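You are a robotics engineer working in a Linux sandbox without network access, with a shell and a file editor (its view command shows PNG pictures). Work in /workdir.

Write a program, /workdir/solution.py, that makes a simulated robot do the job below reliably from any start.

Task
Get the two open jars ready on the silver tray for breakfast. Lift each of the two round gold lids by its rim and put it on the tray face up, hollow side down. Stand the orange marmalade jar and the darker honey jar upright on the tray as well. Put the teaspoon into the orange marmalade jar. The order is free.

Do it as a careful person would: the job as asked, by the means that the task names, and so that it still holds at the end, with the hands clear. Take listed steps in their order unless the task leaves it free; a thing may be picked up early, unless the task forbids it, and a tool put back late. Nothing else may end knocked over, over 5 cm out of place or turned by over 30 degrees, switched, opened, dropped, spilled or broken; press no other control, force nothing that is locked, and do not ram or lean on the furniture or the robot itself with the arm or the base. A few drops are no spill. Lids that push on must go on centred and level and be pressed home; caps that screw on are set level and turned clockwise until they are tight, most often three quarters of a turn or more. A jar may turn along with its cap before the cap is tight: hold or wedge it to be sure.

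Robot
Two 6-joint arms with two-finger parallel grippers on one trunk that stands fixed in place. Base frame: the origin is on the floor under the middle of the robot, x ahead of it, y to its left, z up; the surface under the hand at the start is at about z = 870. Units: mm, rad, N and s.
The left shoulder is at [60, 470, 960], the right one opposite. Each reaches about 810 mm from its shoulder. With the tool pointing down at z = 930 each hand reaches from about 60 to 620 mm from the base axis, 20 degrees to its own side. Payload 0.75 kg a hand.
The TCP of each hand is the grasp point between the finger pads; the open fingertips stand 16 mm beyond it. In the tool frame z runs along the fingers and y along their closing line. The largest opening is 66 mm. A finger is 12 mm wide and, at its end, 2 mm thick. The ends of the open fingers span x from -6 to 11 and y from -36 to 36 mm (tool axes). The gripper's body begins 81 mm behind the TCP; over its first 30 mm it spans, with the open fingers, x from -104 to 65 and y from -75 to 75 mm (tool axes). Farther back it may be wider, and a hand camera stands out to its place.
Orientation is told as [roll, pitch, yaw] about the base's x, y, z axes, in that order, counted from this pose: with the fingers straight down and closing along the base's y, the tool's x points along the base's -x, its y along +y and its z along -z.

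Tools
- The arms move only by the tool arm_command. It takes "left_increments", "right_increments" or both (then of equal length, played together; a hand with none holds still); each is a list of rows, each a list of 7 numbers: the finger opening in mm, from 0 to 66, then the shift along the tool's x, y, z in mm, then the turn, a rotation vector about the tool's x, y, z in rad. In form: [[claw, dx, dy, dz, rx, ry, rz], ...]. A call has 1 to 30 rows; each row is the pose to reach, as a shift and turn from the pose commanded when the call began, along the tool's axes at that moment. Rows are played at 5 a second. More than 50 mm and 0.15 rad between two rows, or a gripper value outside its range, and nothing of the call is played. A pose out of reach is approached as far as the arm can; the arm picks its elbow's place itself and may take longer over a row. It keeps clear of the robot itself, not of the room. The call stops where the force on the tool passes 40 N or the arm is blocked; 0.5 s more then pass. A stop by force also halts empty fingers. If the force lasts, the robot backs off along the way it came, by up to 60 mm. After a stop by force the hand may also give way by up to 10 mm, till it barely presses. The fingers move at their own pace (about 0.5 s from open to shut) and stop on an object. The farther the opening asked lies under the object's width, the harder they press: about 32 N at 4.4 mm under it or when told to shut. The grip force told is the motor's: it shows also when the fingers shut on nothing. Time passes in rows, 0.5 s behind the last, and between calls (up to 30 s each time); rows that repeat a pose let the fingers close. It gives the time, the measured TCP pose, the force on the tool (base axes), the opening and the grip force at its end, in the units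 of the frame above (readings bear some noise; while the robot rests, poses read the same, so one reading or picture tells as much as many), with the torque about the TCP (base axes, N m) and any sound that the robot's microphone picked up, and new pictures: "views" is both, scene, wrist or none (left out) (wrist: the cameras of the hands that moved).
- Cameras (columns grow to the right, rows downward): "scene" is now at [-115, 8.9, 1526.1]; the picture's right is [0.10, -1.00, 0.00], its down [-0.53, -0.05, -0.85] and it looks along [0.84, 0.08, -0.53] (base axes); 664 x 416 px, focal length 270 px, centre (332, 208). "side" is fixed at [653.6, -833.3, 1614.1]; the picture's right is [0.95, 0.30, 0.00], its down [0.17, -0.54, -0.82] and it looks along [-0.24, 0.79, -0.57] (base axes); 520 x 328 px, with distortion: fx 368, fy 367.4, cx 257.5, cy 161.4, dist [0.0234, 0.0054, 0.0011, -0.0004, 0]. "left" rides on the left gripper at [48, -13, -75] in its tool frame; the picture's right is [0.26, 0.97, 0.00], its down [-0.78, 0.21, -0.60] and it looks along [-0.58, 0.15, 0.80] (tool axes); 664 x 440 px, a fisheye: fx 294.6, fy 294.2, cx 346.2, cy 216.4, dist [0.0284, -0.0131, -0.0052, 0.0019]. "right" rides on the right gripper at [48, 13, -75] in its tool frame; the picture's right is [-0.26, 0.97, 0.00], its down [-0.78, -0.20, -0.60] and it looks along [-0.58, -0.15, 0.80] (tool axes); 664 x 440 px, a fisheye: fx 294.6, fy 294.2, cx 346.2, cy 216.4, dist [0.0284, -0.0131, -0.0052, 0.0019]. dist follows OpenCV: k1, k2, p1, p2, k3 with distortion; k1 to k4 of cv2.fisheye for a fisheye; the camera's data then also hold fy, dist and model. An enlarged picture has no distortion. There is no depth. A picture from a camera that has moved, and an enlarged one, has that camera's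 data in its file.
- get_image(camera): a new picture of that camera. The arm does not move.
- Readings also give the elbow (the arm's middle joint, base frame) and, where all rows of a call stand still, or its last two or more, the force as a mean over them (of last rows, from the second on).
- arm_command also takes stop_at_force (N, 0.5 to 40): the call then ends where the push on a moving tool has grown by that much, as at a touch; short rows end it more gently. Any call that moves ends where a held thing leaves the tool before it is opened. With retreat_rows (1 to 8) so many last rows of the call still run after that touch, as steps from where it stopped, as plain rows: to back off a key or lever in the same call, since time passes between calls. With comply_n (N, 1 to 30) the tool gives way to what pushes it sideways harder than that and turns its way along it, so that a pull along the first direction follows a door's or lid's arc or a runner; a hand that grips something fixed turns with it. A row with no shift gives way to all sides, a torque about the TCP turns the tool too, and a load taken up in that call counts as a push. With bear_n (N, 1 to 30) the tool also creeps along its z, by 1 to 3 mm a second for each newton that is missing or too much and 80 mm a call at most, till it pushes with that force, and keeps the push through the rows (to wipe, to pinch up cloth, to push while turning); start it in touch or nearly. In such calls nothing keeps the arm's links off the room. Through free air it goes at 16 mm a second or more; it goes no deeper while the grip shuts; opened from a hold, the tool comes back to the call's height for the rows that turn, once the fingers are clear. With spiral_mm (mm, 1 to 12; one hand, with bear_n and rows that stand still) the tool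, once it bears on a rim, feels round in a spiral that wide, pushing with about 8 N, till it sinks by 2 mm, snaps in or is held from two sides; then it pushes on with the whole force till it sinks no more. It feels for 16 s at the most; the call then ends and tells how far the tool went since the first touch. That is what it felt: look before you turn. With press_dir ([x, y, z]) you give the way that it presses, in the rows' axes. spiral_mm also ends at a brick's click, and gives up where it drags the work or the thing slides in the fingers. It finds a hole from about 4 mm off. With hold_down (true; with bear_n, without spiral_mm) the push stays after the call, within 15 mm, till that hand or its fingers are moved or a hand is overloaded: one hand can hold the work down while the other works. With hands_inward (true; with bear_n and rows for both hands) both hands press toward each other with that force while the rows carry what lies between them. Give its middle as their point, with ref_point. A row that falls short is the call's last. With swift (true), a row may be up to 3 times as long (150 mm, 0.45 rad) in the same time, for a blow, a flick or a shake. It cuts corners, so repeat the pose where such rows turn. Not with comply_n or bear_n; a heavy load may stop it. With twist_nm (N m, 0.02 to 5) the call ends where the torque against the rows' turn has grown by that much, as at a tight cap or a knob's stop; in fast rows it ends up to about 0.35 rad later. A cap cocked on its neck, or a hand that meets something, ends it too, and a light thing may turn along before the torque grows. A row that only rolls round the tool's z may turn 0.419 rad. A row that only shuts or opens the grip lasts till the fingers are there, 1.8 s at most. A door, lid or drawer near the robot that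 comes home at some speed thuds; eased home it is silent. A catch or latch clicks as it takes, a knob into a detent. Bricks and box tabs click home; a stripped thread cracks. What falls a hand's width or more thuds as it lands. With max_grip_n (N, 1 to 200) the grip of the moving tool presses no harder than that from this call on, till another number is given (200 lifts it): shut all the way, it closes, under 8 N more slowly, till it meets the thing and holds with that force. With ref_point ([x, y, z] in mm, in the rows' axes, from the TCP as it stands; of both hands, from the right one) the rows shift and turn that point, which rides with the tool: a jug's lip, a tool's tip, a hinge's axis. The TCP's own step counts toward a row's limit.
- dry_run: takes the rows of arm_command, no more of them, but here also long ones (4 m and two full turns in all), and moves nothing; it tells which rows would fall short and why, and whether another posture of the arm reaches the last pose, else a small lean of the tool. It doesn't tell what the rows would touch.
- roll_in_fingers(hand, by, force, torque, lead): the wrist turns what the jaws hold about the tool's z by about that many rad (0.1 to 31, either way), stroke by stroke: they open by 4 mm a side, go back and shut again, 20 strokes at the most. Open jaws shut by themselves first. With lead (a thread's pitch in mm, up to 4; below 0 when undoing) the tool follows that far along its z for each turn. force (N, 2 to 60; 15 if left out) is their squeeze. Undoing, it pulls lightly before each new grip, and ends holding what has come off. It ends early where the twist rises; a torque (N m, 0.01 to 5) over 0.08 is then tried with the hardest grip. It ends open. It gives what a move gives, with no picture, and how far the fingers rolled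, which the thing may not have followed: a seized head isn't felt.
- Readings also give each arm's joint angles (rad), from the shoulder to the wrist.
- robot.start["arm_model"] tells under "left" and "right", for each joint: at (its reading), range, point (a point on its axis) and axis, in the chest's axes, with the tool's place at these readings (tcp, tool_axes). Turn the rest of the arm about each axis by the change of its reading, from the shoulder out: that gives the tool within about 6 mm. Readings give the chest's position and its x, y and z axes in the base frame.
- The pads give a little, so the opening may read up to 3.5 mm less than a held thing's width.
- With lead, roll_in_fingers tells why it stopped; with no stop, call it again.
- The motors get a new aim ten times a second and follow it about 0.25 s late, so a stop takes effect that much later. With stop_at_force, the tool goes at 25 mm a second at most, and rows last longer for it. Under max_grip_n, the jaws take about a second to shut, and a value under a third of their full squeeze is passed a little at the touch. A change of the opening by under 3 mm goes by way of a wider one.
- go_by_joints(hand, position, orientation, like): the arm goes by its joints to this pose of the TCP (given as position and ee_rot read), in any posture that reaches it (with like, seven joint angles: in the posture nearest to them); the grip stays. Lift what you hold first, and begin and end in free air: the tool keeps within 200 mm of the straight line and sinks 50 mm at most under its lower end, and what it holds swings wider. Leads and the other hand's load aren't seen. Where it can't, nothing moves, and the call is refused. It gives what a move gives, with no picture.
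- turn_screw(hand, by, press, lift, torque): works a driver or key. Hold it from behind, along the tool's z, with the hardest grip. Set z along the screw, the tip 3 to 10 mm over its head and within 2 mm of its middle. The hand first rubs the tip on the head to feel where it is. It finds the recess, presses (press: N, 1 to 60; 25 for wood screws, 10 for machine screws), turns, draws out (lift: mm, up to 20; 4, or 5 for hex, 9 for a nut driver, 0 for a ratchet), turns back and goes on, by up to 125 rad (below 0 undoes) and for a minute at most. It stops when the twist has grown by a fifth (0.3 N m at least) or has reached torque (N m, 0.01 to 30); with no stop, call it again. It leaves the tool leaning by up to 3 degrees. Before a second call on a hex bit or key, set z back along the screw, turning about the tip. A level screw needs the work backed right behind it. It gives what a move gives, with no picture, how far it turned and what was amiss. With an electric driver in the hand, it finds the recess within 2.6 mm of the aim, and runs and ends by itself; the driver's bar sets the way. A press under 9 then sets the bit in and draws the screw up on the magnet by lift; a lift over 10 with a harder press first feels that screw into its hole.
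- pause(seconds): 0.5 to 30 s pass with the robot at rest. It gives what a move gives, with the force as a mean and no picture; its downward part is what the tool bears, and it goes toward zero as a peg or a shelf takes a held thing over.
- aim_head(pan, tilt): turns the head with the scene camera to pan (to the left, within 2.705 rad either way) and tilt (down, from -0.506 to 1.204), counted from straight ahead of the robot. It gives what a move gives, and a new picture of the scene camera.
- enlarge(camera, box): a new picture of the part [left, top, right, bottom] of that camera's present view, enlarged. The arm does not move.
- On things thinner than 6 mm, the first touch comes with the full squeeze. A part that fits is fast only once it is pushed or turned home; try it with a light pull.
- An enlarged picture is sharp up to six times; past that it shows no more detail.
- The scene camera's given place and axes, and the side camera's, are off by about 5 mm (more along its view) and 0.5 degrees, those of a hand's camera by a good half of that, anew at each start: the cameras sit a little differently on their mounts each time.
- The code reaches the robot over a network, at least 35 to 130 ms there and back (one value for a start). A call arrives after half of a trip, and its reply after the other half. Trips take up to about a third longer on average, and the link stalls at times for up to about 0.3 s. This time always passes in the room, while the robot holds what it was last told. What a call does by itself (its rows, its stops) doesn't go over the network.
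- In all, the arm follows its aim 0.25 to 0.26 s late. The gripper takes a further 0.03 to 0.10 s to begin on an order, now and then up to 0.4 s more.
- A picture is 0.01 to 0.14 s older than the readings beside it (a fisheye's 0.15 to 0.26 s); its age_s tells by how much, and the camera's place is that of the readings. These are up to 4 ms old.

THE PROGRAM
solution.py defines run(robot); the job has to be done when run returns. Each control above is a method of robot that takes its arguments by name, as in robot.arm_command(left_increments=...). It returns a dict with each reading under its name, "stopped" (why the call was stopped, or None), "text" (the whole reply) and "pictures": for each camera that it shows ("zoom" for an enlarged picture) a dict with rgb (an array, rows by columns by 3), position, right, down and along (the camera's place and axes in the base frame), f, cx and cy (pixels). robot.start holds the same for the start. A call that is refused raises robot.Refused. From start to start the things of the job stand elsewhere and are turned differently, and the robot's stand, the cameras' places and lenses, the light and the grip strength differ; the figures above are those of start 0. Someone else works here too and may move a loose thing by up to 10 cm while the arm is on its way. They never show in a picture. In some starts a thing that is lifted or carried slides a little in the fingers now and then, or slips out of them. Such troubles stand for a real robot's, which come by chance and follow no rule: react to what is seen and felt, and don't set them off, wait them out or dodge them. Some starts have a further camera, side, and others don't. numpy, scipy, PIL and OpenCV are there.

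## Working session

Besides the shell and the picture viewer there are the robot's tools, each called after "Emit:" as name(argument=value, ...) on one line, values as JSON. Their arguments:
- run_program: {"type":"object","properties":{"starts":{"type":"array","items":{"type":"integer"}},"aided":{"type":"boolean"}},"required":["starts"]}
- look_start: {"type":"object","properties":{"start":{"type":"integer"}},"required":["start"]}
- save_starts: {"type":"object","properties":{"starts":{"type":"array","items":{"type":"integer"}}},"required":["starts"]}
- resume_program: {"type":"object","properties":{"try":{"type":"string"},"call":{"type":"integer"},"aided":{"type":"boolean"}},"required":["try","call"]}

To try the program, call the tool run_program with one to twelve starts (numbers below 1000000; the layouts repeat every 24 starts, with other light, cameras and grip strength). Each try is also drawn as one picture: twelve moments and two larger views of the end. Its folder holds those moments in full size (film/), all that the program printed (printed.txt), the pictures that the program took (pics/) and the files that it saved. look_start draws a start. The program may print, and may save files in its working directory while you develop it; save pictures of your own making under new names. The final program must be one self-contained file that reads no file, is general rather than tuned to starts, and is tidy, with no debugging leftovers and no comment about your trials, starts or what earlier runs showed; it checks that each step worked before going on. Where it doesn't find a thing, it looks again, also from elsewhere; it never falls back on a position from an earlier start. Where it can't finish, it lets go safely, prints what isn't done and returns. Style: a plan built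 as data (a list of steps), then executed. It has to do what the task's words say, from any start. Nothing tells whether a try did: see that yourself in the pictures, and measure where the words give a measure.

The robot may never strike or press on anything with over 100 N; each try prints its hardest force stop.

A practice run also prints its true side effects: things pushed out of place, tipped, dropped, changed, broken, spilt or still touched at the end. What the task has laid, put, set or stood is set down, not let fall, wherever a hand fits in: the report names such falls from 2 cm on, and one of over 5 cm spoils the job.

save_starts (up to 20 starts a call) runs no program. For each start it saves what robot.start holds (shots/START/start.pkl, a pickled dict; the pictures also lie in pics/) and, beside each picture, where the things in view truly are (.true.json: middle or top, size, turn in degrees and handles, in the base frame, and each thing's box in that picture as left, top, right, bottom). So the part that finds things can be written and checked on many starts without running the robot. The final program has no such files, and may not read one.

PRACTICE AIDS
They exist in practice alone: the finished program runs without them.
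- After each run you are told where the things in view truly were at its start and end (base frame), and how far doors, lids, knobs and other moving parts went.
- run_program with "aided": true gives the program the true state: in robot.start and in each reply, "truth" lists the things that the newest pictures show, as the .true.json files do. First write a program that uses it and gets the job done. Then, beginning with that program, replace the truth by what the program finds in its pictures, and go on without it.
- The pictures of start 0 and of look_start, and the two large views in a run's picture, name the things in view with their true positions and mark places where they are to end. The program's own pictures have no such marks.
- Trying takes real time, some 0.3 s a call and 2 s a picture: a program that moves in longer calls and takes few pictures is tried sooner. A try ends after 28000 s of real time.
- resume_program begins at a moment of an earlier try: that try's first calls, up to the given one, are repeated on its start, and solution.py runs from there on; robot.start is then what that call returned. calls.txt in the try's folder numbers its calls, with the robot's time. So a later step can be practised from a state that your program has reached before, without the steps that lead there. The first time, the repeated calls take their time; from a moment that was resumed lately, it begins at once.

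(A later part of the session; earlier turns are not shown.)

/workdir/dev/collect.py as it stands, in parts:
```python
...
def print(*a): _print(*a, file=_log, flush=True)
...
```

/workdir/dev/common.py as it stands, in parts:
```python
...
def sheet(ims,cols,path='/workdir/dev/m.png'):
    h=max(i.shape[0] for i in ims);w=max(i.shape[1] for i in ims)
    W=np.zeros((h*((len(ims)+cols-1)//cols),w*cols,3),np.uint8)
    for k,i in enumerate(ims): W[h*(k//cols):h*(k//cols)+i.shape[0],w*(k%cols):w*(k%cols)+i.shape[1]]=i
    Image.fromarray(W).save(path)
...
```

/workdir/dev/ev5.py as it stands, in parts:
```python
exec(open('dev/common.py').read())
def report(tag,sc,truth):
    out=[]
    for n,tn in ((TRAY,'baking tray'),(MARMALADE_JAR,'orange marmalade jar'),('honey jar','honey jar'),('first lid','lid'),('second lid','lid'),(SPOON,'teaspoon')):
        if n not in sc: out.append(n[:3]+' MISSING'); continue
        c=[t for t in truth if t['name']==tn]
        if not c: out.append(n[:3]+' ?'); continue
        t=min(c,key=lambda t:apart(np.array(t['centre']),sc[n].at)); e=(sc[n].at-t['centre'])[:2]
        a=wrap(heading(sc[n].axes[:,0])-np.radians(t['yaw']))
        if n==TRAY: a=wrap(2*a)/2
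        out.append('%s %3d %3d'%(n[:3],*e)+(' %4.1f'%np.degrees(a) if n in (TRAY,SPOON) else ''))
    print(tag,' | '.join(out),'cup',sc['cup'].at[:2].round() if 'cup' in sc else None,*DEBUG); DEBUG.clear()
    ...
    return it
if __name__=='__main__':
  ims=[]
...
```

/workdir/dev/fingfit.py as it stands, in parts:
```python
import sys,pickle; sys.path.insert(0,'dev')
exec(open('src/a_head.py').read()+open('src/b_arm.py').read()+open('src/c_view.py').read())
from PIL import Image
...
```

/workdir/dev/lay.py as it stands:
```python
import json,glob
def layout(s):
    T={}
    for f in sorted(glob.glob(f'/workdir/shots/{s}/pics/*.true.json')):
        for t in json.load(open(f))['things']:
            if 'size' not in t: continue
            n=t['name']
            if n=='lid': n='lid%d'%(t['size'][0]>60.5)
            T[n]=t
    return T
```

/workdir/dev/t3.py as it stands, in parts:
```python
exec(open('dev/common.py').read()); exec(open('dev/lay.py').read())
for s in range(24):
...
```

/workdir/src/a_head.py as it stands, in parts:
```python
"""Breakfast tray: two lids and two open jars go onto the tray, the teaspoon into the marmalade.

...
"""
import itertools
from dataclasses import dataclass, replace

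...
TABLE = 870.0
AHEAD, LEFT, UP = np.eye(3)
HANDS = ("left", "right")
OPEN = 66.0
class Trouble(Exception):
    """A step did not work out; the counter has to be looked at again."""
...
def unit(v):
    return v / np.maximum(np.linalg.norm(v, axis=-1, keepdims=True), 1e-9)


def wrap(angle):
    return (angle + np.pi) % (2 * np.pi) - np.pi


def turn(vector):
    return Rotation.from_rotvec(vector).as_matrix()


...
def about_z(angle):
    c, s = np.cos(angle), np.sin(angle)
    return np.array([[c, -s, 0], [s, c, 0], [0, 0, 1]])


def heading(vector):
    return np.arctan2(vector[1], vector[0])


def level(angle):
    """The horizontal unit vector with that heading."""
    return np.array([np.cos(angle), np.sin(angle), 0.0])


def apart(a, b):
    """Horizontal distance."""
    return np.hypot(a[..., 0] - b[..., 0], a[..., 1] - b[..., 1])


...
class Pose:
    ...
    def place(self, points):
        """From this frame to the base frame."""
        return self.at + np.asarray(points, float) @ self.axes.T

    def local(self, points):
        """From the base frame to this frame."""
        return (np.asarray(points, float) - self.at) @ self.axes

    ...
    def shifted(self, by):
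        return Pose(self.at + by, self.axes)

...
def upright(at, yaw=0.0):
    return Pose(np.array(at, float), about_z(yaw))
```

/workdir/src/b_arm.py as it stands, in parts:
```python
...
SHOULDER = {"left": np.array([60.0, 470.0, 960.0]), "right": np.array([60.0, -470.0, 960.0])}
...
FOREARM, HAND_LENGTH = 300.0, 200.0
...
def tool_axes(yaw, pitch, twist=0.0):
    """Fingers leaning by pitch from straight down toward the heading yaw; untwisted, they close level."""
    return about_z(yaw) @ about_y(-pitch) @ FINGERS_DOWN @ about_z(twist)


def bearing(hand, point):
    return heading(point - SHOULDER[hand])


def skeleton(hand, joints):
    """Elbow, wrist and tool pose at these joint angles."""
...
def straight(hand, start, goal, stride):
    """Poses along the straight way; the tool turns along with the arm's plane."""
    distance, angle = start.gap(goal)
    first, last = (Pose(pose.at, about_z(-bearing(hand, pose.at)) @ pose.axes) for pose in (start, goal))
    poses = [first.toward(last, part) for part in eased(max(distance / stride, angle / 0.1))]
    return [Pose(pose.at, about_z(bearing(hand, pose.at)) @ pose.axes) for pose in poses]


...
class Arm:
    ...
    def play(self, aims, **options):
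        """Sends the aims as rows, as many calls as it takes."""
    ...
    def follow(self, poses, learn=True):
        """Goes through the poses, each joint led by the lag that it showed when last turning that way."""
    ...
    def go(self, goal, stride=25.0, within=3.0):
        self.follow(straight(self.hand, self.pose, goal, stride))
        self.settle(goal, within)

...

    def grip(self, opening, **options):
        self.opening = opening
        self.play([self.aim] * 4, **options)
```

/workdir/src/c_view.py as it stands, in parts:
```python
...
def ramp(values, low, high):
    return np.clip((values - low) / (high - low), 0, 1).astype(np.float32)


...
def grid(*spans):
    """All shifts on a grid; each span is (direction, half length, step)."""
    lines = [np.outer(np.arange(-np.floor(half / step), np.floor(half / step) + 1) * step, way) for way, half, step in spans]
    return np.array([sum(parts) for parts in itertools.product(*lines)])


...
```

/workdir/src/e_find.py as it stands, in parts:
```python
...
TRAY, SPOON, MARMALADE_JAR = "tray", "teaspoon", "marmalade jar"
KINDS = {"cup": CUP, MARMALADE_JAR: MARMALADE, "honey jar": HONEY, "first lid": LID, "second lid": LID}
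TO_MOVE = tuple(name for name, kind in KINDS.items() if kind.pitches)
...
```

```bash
cd /workdir && python - <<'E'
s=open('src/a_head.py').read()
s=s.replace("return np.arctan2(vector[1], vector[0])","return np.arctan2(vector[..., 1], vector[..., 0])")
s=s.replace("import itertools\n","import heapq\nimport itertools\n")
open('src/a_head.py','w').write(s)
s=open('src/b_arm.py').read()
s=s.replace('''    def grip(self, opening, **options):
        self.opening = opening
        self.play([self.aim] * 4, **options)
''','''    def grip(self, opening):
        self.opening = opening
        self.play([self.aim] * 4)

    def touch_down(self, pose, leeway):
        """Sinks to where a touch is due, and on by up to leeway, till the arm stays behind its aim."""
        for depth in np.arange(6.0, leeway + 6, 4.0):
            goal = pose.shifted(-depth * UP)
            self.follow(straight(self.hand, self.pose, goal, 4.0), learn=False)
            if self.pose.at[2] - goal.at[2] > 4.0:
                return
        raise Trouble(f"the {self.hand} hand felt nothing under it")

    def relax(self):
        """Aims at where the arm is, so that it neither presses nor springs when it lets go."""
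        self.play([skeleton(self.hand, self.joints - (self.lag[1] + self.lag[-1]) / 2)[2]])
        self.way = np.zeros(6)
''')
open('src/b_arm.py','w').write(s)
E
cat > src/f_plan.py <<'E'
# ---------------------------------------------------------------- the plan

@dataclass(frozen=True, eq=False)
class Step:
    """One hand takes one thing and sets it down at spot; the teaspoon goes into the marmalade."""
    name: str
    hand: str
    pitch: float
    skew: float = 0.0           # of the tool from the arm's plane
    spot: np.ndarray = None


LIFT = 36.0
MOST_TWIST = 2.97
DIP_PITCH = np.radians(76)
HANDLE, FINGERTIPS = np.array([-52.0, 0.0, 0.0]), np.array([3.0, 0.0, 16.0])
JAR_FLOOR = 7.0
WRIST = np.array([0.0, 0.0, -HAND_LENGTH])
HEAD = np.array([-120.0, 0.0, 1505.0])


def hand_points(opening):
    """Points on the outside of a hand, in the tool frame."""
    fingers = [(3 + front * (6 + 0.3 * back), side * (opening / 2 + out * (3 + 0.35 * back)), 16 - back)
               for back in (0, 20, 45, 70) for front in (-1, 1) for side in (-1, 1) for out in (0, 1)]
    rail = itertools.product((-30, 30), (-75, -38, 0, 38, 75), (-81, -111))
    brackets = itertools.product((-104, -67, 65), (-35, 0, 35), (-81, -111))
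    wrist = [45 * level(angle) - back * UP for angle in np.arange(6) * np.pi / 3 for back in (150, 200)]
    return np.array([*fingers, *rail, *brackets, *wrist], float)


def grasp_pose(step, foot, back=0.0, up=0.0):
    """The tool pose that holds a round thing, or a station on the way to it."""
    height, depth = KINDS[step.name].hold
    centre, axis = foot.place(height * UP), foot.axes[:, 2]
    yaw = bearing(step.hand, centre) + step.skew
    axes = tool_axes(yaw, step.pitch - np.arctan2(axis @ level(yaw), axis[2]))
    axes = axes @ about_z(np.arctan((axis @ axes[:, 1]) / (axis @ axes[:, 0])))
    return Pose(centre - depth * axes[:, 2] - back * level(yaw) + up * UP, axes)


def handle_pose(step, spoon, up=0.0):
    """The tool pose that has the spoon's handle between the fingertips and its bowl in the camera's view."""
    point = spoon.place(HANDLE)
    plane = bearing(step.hand, point)
    twist = np.clip(wrap(plane - heading(spoon.axes[:, 0])), -MOST_TWIST, MOST_TWIST)
    axes = tool_axes(plane - twist, step.pitch)
    pose = Pose(point + up * UP - axes @ FINGERTIPS, axes)
    return within_reach(step.hand, pose) if up > 40 else pose


def dip_pose(hand, side, in_hand, point):
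    """The tool pose, fingers nearly level and camera on top, that brings in_hand (tool frame) to point."""
    at = point
    for _ in range(3):
        axes = tool_axes(bearing(hand, at), DIP_PITCH, side * MOST_TWIST)
        at = point - axes @ in_hand
    return Pose(at, axes)


def within_reach(hand, pose):
    """The pose, drawn toward the shoulder if the arm would be stretched."""
    wrist = pose.place(WRIST) - SHOULDER[hand]
    excess = np.hypot(*wrist[:2]) - np.sqrt(585.0 ** 2 - wrist[2] ** 2)
    return pose.shifted(-max(excess, 0) * level(heading(wrist)))


def tray_margin(tray, points):
    """How far the points lie inside the tray's flat floor."""
    return (TRAY_HALF - TRAY_WALL - np.abs(tray.local(points)[..., :2])).min(axis=-1)


def on_tray(scene, name):
    return tray_margin(scene[TRAY], scene[name].at) > KINDS[name].shape.radius


def room(points, scene, *without):
    """How far each set of points (the last axis but one) stays from the things of the scene."""
    least = np.full(points.shape[:-2], 100.0)
    for name in set(scene) - set(without):
        x, y, z = np.moveaxis(scene[name].local(points), -1, 0)
        if name == TRAY:
            aside, top = np.abs(tray_margin(scene[TRAY], points) + TRAY_WALL / 2) - TRAY_WALL / 2, TRAY_HEIGHT
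        elif name == SPOON:
            aside, top = np.hypot(np.maximum(np.abs(x) - 55, 0), y) - 15, 14.0
        else:
            aside, top = np.hypot(x, y) - KINDS[name].shape.radius, KINDS[name].shape.height
        least = np.minimum(least, np.maximum(aside, z - top).min(axis=-1))
    return least


def shortfall(value, ample, least):
    """A cost that is 0 where value is ample, rises to 9 where it is the least allowed, and is endless below."""
    return np.where(value < least, np.inf, 9 * (np.maximum(ample - value, 0) / (ample - least)) ** 2)


def strain(hand, wrists):
    """The cost of reaching so far with the wrist (the last axis but one runs over its places)."""
    return shortfall(-np.linalg.norm(wrists - SHOULDER[hand], axis=-1).max(axis=-1), -540, -598)


def carried(hand, points, foot, spots):
    """Points that ride with a thing, once it has been taken from foot to each of the spots."""
    turns = turn((bearing(hand, spots) - bearing(hand, foot))[:, None] * UP)
    return spots[:, None] + (points - foot) @ turns.transpose(0, 2, 1)


def sight_line(foot):
    return foot[..., None, :] + unit(HEAD - foot)[..., None, :] * np.array([[50.0], [90.0], [130.0]])


def placing_costs(step, scene, spots):
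    """The cost of taking the step's thing from where it is to each of the spots."""
    kind, foot = KINDS[step.name], scene[step.name]
    poses = [grasp_pose(step, foot, *station) for station in ((0, 0), (0, LIFT), *kind.approach[1:])]
    wrists = np.array([pose.place(WRIST) for pose in poses])
    hand = np.array([pose.place(hand_points(OPEN)) for pose in poses])
    taking = strain(step.hand, wrists) + shortfall(room(np.vstack(hand), scene, step.name), 22, 0)
    costs = taking + strain(step.hand, carried(step.hand, wrists, foot.at, spots))
    fine = np.isfinite(costs)
    if fine.any():
        ring = foot.at + np.array([0 * UP] + [kind.shape.radius * level(angle) for angle in np.arange(12) * np.pi / 6])
        gap = room(carried(step.hand, np.vstack([*hand, ring]), foot.at, spots[fine]), scene, step.name)
        for part in np.linspace(0.15, 0.85, 6):
            midway = carried(step.hand, np.vstack([hand[1], ring + LIFT * UP]), foot.at, foot.at + part * (spots[fine] - foot.at))
            gap = np.minimum(gap, room(midway, scene, step.name) + 8)
        costs[fine] += shortfall(gap, 32, 6) + 0.003 * apart(spots[fine], foot.at)
    return costs


def tray_spots(name, scene):
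    """Spots on the tray and their costs: away from the rim, and lids not behind jars as the head sees them."""
    kind, tray = KINDS[name], scene[TRAY]
    spots = tray.place(grid((AHEAD, TRAY_HALF[0], 16), (LEFT, TRAY_HALF[1], 16)))
    costs = shortfall(tray_margin(tray, spots) - kind.shape.radius, 38, 14)
    costs += 0.01 * (200 + (spots - tray.at) @ AHEAD * (-1 if kind.glass else 1))
    for other in set(TO_MOVE) & set(scene) - {name}:
        if kind.glass or KINDS[other].glass:
            offsets = (scene[other].at - spots) * (1 if kind.glass else -1)
            behind = level(heading(tray.at - HEAD))
            gap = np.linalg.norm(offsets - np.clip(offsets @ behind, 0, 115)[:, None] * behind, axis=1)
            costs += 4 * ramp(gap, 85, 45) * on_tray(scene, other)
    return spots[np.isfinite(costs)], costs[np.isfinite(costs)]


def counter_spots(name, scene, next_hand):
    """Spots beside the tray where one hand can leave a thing for the other, and their costs."""
    spots = np.array([540.0, 0.0, TABLE]) + grid((AHEAD, 200, 40), (LEFT, 320, 40))
    spots = spots[tray_margin(scene[TRAY], spots) < -TRAY_WALL - KINDS[name].shape.radius]
    return spots, 4 + (np.maximum(apart(spots, SHOULDER[next_hand]) - 560, 0) / 50) ** 2


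def ways_to_move(name, scene, hand, spots, spot_costs):
    """The cheapest steps, with their costs, that take the thing to one of the spots, no two of them close."""
    ways = []
    for (rank, pitch), skew in itertools.product(enumerate(KINDS[name].pitches), (0.0, 0.5, -0.5)):
        step, extra = Step(name, hand, np.radians(pitch), skew), 0.5 * rank + 5 * abs(skew)
        if not ways or extra + spot_costs.min() < min(cost for cost, _ in ways) + 0.6:
            costs = extra + spot_costs + placing_costs(step, scene, spots)
            ways += [(cost, replace(step, spot=spot)) for cost, spot in zip(costs, spots) if np.isfinite(cost)]
    chosen = []
    for cost, step in sorted(ways, key=lambda way: way[0]):
        if len(chosen) < 5 and all(apart(step.spot, other.spot) > 55 for _, other in chosen):
            chosen.append((cost, step))
    return chosen


def ways_to_dip(scene):
    ways, jar = [], scene[MARMALADE_JAR]
    for hand, (rank, pitch) in itertools.product(HANDS, enumerate((8, 0, 18, -8, 28))):
        step = Step(SPOON, hand, np.radians(pitch))
        take = handle_pose(step, scene[SPOON])
        tip = take.local(scene[SPOON].place((70, 0, 11)))
        dips = [dip_pose(hand, side, tip, jar.place(height * UP)) for side in (-1, 1) for height in (JAR_FLOOR, 140)]
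        cost = rank + strain(hand, take.place([WRIST])) + strain(hand, np.array([pose.place(WRIST) for pose in dips]))
        cost += shortfall(room(take.place(hand_points(24)), scene, SPOON), 20, -2)
        cost += shortfall(room(np.vstack([pose.place(hand_points(24)) for pose in dips]), scene, SPOON, MARMALADE_JAR), 25, 3)
        ways.append((float(cost), step))
    return [way for way in ways if np.isfinite(way[0])]


def ways_to_do(name, scene):
    if name == SPOON:
        return ways_to_dip(scene)
    ways = [way for hand in HANDS for way in ways_to_move(name, scene, hand, *tray_spots(name, scene))]
    if min((cost for cost, _ in ways), default=np.inf) > 12:
        for hand, other in (HANDS, HANDS[::-1]):
            if apart(scene[name].at, SHOULDER[other]) > 640:
                ways += ways_to_move(name, scene, hand, *counter_spots(name, scene, other))[:2]
    return ways


def make_plan(scene, to_do):
    """A list of steps that does as many of these things as can be done, the spoon last.

    The search goes deeper as long as the steps are cheap, and turns back where they are not.
    """
    order = itertools.count()
    queue, best = [(0.0, next(order), [], scene, frozenset(to_do))], (len(to_do), 0.0, [])
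    for _ in range(60):
        if not queue or not best[0]:
            break
        total, _, steps, now, left = heapq.heappop(queue)
        best = min(best, (len(left), total, steps), key=lambda entry: entry[:2])
        for name in sorted(left - {SPOON} or left):
            for cost, step in ways_to_do(name, now):
                then = now if name == SPOON else {**now, name: upright(step.spot)}
                done = name == SPOON or on_tray(then, name)
                entry = (total + cost - 6 * done, next(order), steps + [step], then, left - {name} if done else left)
                heapq.heappush(queue, entry)
                if not entry[4]:
                    best = min(best, (0, entry[0], entry[2]), key=lambda entry: entry[:2]) if cost < 12 else best
    return best[2]


E
cat > dev/ev6.py <<'E'
exec(open('dev/common.py').read()); exec(open('dev/lay.py').read())
def scene_of(s):
    T={**layout(s+24),**layout(s)} if s<16 else layout(s)
    P=lambda t:upright([*t['centre'][:2],TABLE],np.radians(t['yaw']))
    sc={TRAY:P(T['baking tray']),SPOON:P(T['teaspoon']),MARMALADE_JAR:P(T['orange marmalade jar']),'honey jar':P(T['honey jar']),'first lid':P(T['lid1']),'second lid':P(T['lid0'])}
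    sc['cup']=upright([850,sc[TRAY].at[1]+55,TABLE]); return sc
def picture(sc,plan):
    im=np.full((300,480,3),255,np.uint8); px=lambda p:(int(240-p[1]/3),int(310-p[0]/3))
    cv2.polylines(im,[np.array([px(sc[TRAY].place([a*195,b*135,0])) for a,b in((1,1),(1,-1),(-1,-1),(-1,1))])],True,(0,0,0))
    col={MARMALADE_JAR:(255,128,0),'honey jar':(120,0,0),'cup':(255,0,0)}
    for n in KINDS:
        if n in sc: cv2.circle(im,px(sc[n].at),int(KINDS[n].shape.radius/3),col.get(n,(190,170,0)),1)
    cv2.line(im,px(sc[SPOON].place([-70,0,0])),px(sc[SPOON].place([70,0,0])),(0,0,0)); cv2.circle(im,px(sc[SPOON].place([45,0,0])),5,(0,0,0))
    for k,st in enumerate(plan):
        p=st.spot if st.spot is not None else sc[SPOON].at
        if st.spot is not None: cv2.circle(im,px(p),int(KINDS[st.name].shape.radius/3),col.get(st.name,(190,170,0)),-1)
        cv2.putText(im,'%d%s%d%s'%(k,st.hand[0].upper(),round(np.degrees(st.pitch)),'*' if st.skew else ''),(px(p)[0]-18,px(p)[1]-12),0,.45,(0,0,255),1)
    return im[20:240,20:460]
if __name__=='__main__':
  ims=[]
  for s in range(24):
    sc=scene_of(s); t0=time.time(); plan=make_plan(sc,(*TO_MOVE,SPOON)); now=dict(sc); cs=[]
    for st in plan:
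        cs.append(min((c for c,w in ways_to_do(st.name,now) if w.hand==st.hand and w.pitch==st.pitch and (st.spot is None or apart(w.spot,st.spot)<1)),default=-1))
        if st.spot is not None: now[st.name]=upright(st.spot)
    print(s,'%.1fs'%(time.time()-t0),len(plan),np.array(cs)); im=picture(sc,plan).copy(); cv2.putText(im,str(s),(5,20),0,.6,(0,0,0),2); ims.append(im)
  sheet(ims,4)
E
python dev/ev6.py
```

```text
0 2.7s 5 [2.7 3.5 6.8 5.5 0. ]
1 2.3s 5 [2.9 3.3 4.5 4.6 0.8]
2 18.6s 3 [3.5 6.3 3.9]
3 19.3s 3 [3.1 3.4 3.9]
4 3.1s 5 [2.8 4.  4.4 5.3 1.3]
5 2.4s 5 [2.8 3.8 4.2 6.1 3.5]
6 16.5s 3 [5.  5.8 2.9]
7 2.2s 5 [2.8 3.5 5.5 5.5 3.9]
8 19.8s 3 [3.2 3.8 5.6]
9 3.7s 5 [2.9 3.6 4.4 5.8 0.1]
10 12.7s 3 [4.  3.5 4.5]
11 2.0s 5 [2.7 3.4 5.8 5.9 1.3]
12 3.3s 5 [2.1 2.7 3.5 5.8 0.1]
13 11.0s 3 [3.  3.2 5.3]
14 2.2s 5 [2.7 3.7 5.6 5.5 0. ]
15 17.8s 3 [3.2 3.2 5.7]
16 11.3s 3 [3.1 3.7 5.7]
17 3.5s 5 [2.7 5.3 3.4 8.6 3. ]
18 15.8s 3 [3.  2.7 4.8]
19 5.2s 5 [2.5 5.8 3.5 9.5 0.1]
20 3.8s 5 [2.4 5.4 2.7 8.4 2. ]
21 4.7s 5 [2.7 5.  5.7 5.5 9.8]
22 8.1s 5 [2.7 5.5 3.9 7.2 0.3]
23 26.2s 3 [2.4 3.4 6.5]
```

View /workdir/dev/m.png

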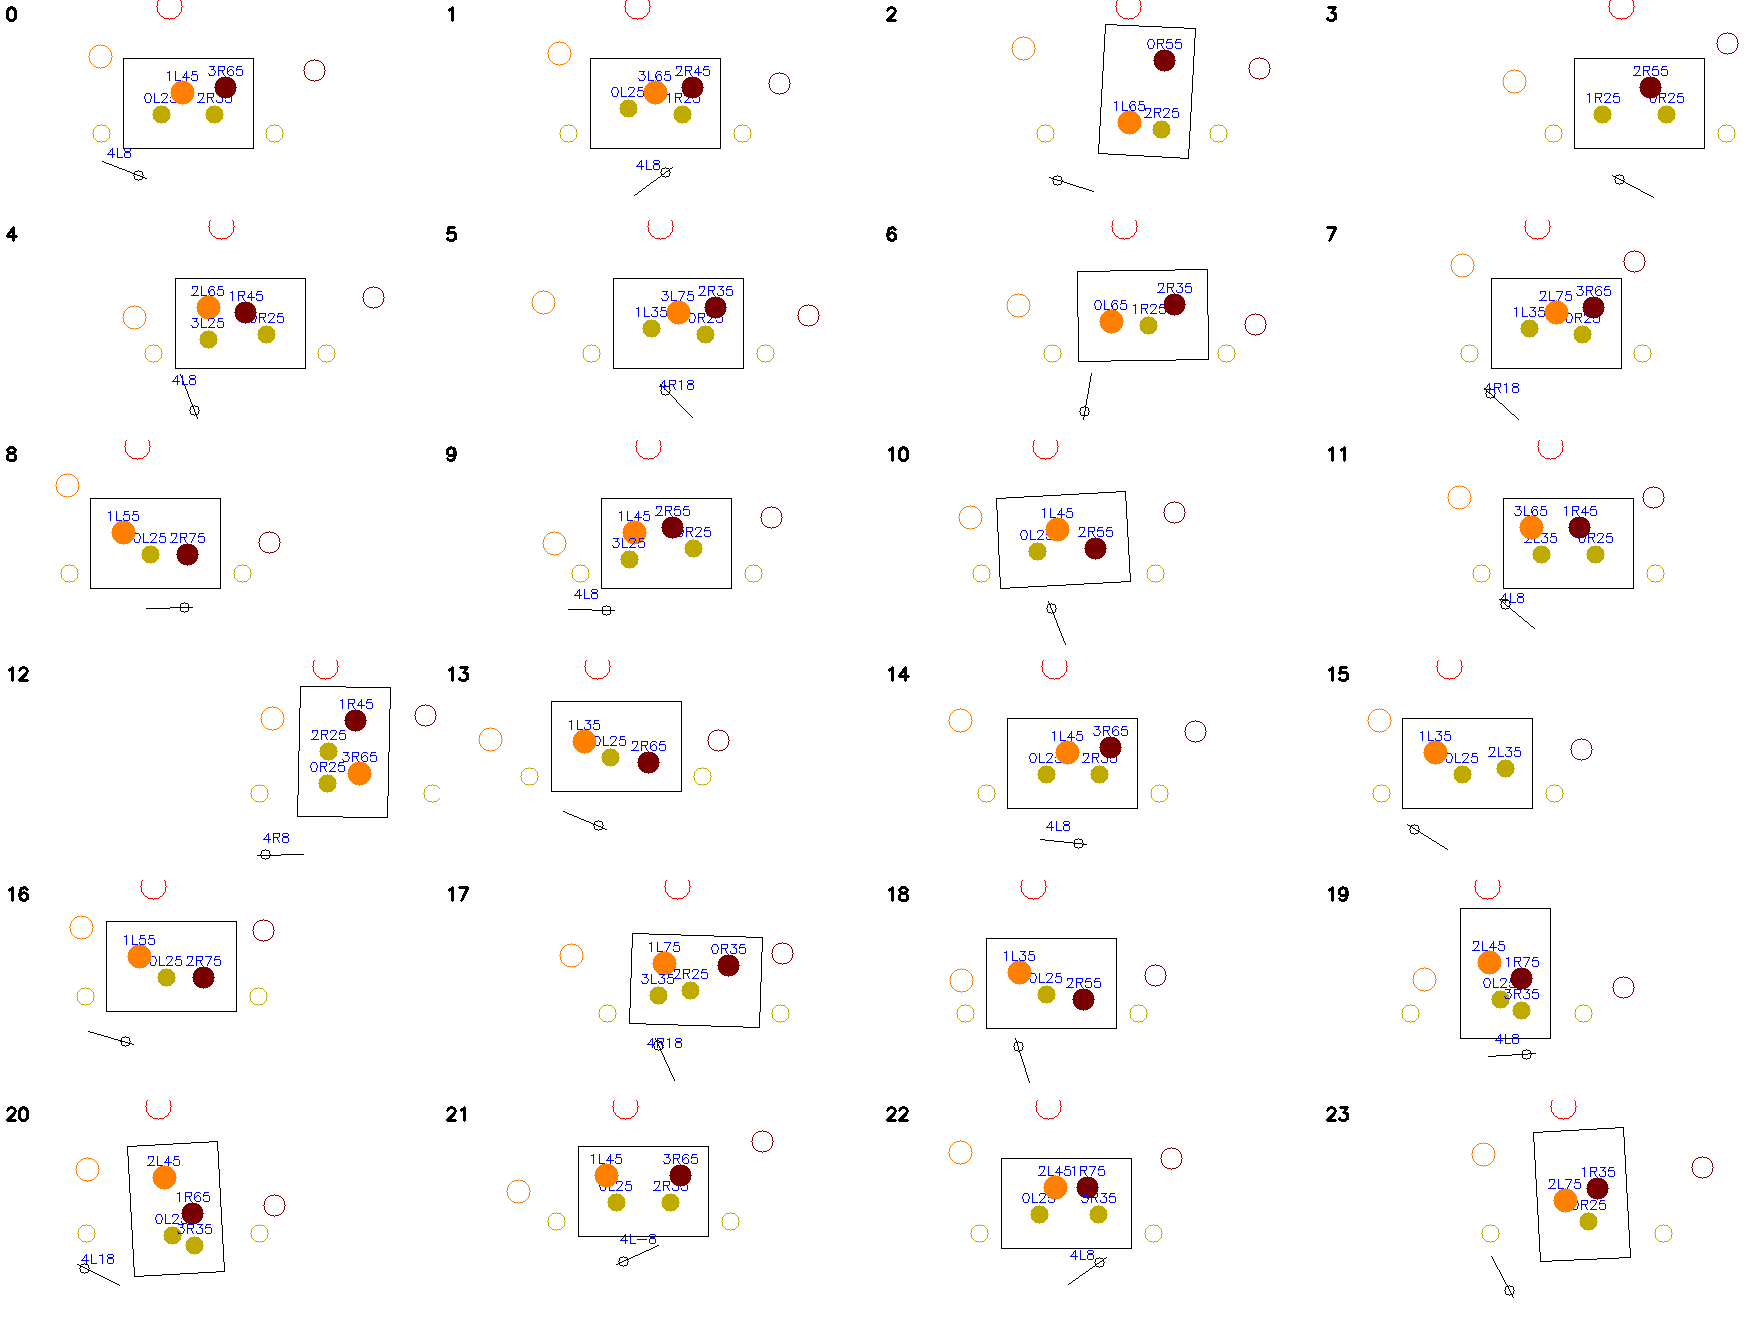

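```bash
cd /workdir && python - <<'E'
s=open('src/f_plan.py').read()
a=s.index('def make_plan')
s=s[:a]+'''def make_plan(scene, to_do):
    """A list of steps that does as many of these things as can be done, the spoon last.

    A best-first search: a part of a plan is judged by its cost and by what the rest would cost at best.
    """
    order, tried = itertools.count(), set()
    queue, best = [(0.0, next(order), 0.0, [], scene, frozenset(to_do))], ((len(to_do), 0.0), [])
    while queue and best[0][0] and len(tried) < 80:
        _, _, total, steps, now, left = heapq.heappop(queue)
        layout = frozenset((step.name, step.spot is None or tuple(step.spot.round())) for step in steps)
        if layout in tried:
            continue
        tried.add(layout)
        best = min(best, ((len(left), total), steps), key=lambda entry: entry[0])
        ways = {name: ways_to_do(name, now) for name in sorted(left) if name != SPOON or MARMALADE_JAR not in left}
        least = {name: 1.0 + 1.2 * min([cost for cost, _ in ways.get(name, [(0, None)])] + [30]) for name in left}
        for name in sorted(left - {SPOON} or left):
            for cost, step in ways.get(name, ()):
                then = now if name == SPOON else {**now, name: upright(step.spot)}
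                rest = left - {name} if name == SPOON or on_tray(then, name) else left
                outlook = total + cost + sum(least[other] if other != name else 2.0 for other in rest)
                heapq.heappush(queue, (outlook, next(order), total + cost, steps + [step], then, rest))
    return best[1]


'''
s=s.replace("kind.shape.radius, 38, 14)","kind.shape.radius, 34, 12)")
s=s.replace("costs += 0.01 * (200 + (spots - tray.at) @ AHEAD * (-1 if kind.glass else 1))","costs += 0.004 * (130 + (spots - tray.at) @ AHEAD * (-1 if kind.glass else 1))")
s=s.replace("return spots, 4 + (np","return spots, 7 + (np").replace("default=np.inf) > 12","default=np.inf) > 9")
s=s.replace("shortfall(gap, 32, 6)","shortfall(gap, 36, 6)").replace("room(midway, scene, step.name) + 8","room(midway, scene, step.name) + 14")
open('src/f_plan.py','w').write(s)
E
python dev/ev6.py
```

```text
0 4.6s 5 [6.1 1.4 5.3 1.6 0.1]
1 7.4s 5 [1.2 2.7 4.  2.9 0.2]
2 36.1s 3 [3.7 3.7 1.5]
3 3.4s 6 [2.1 1.9 1.7 8.9 2.3 1. ]
4 8.3s 5 [1.2 2.2 4.8 2.5 0.7]
5 29.8s 4 [1.2 2.2 4.8 2.7]
6 29.9s 5 [4.3 1.3 8.1 4.2 2.9]
7 9.6s 5 [2.7 2.1 2.7 4.2 0.3]
8 5.0s 5 [6.6 3.3 1.4 4.2 0.1]
9 10.2s 5 [1.2 2.8 4.  3.  0.1]
10 2.3s 5 [8.  3.5 2.5 1.7 0.1]
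11 6.7s 5 [1.2 2.  3.3 6.1 1.3]
12 18.0s 5 [2.3 1.1 1.4 4.5 0.7]
13 25.2s 6 [1.3 2.6 3.1 7.8 4.2 0.1]
14 5.4s 5 [1.2 2.5 5.8 2.8 0.1]
15 5.1s 5 [4.7 3.9 3.4 2.3 0.1]
16 14.2s 6 [3.9 1.4 2.3 7.7 4.5 0. ]
17 4.0s 5 [7.7 1.4 1.  3.6 3. ]
18 24.3s 5 [1.3 1.5 9.7 4.1 0. ]
19 3.0s 5 [9.  3.8 3.  1.8 0.1]
20 2.7s 5 [8.  3.4 2.9 1.1 0.1]
21 20.9s 4 [2.9 7.  1.5 2.6]
22 5.9s 5 [6.5 1.4 5.6 1.8 0.1]
23 29.7s 5 [ 1.1 11.9  1.6  5.   5.3]
```

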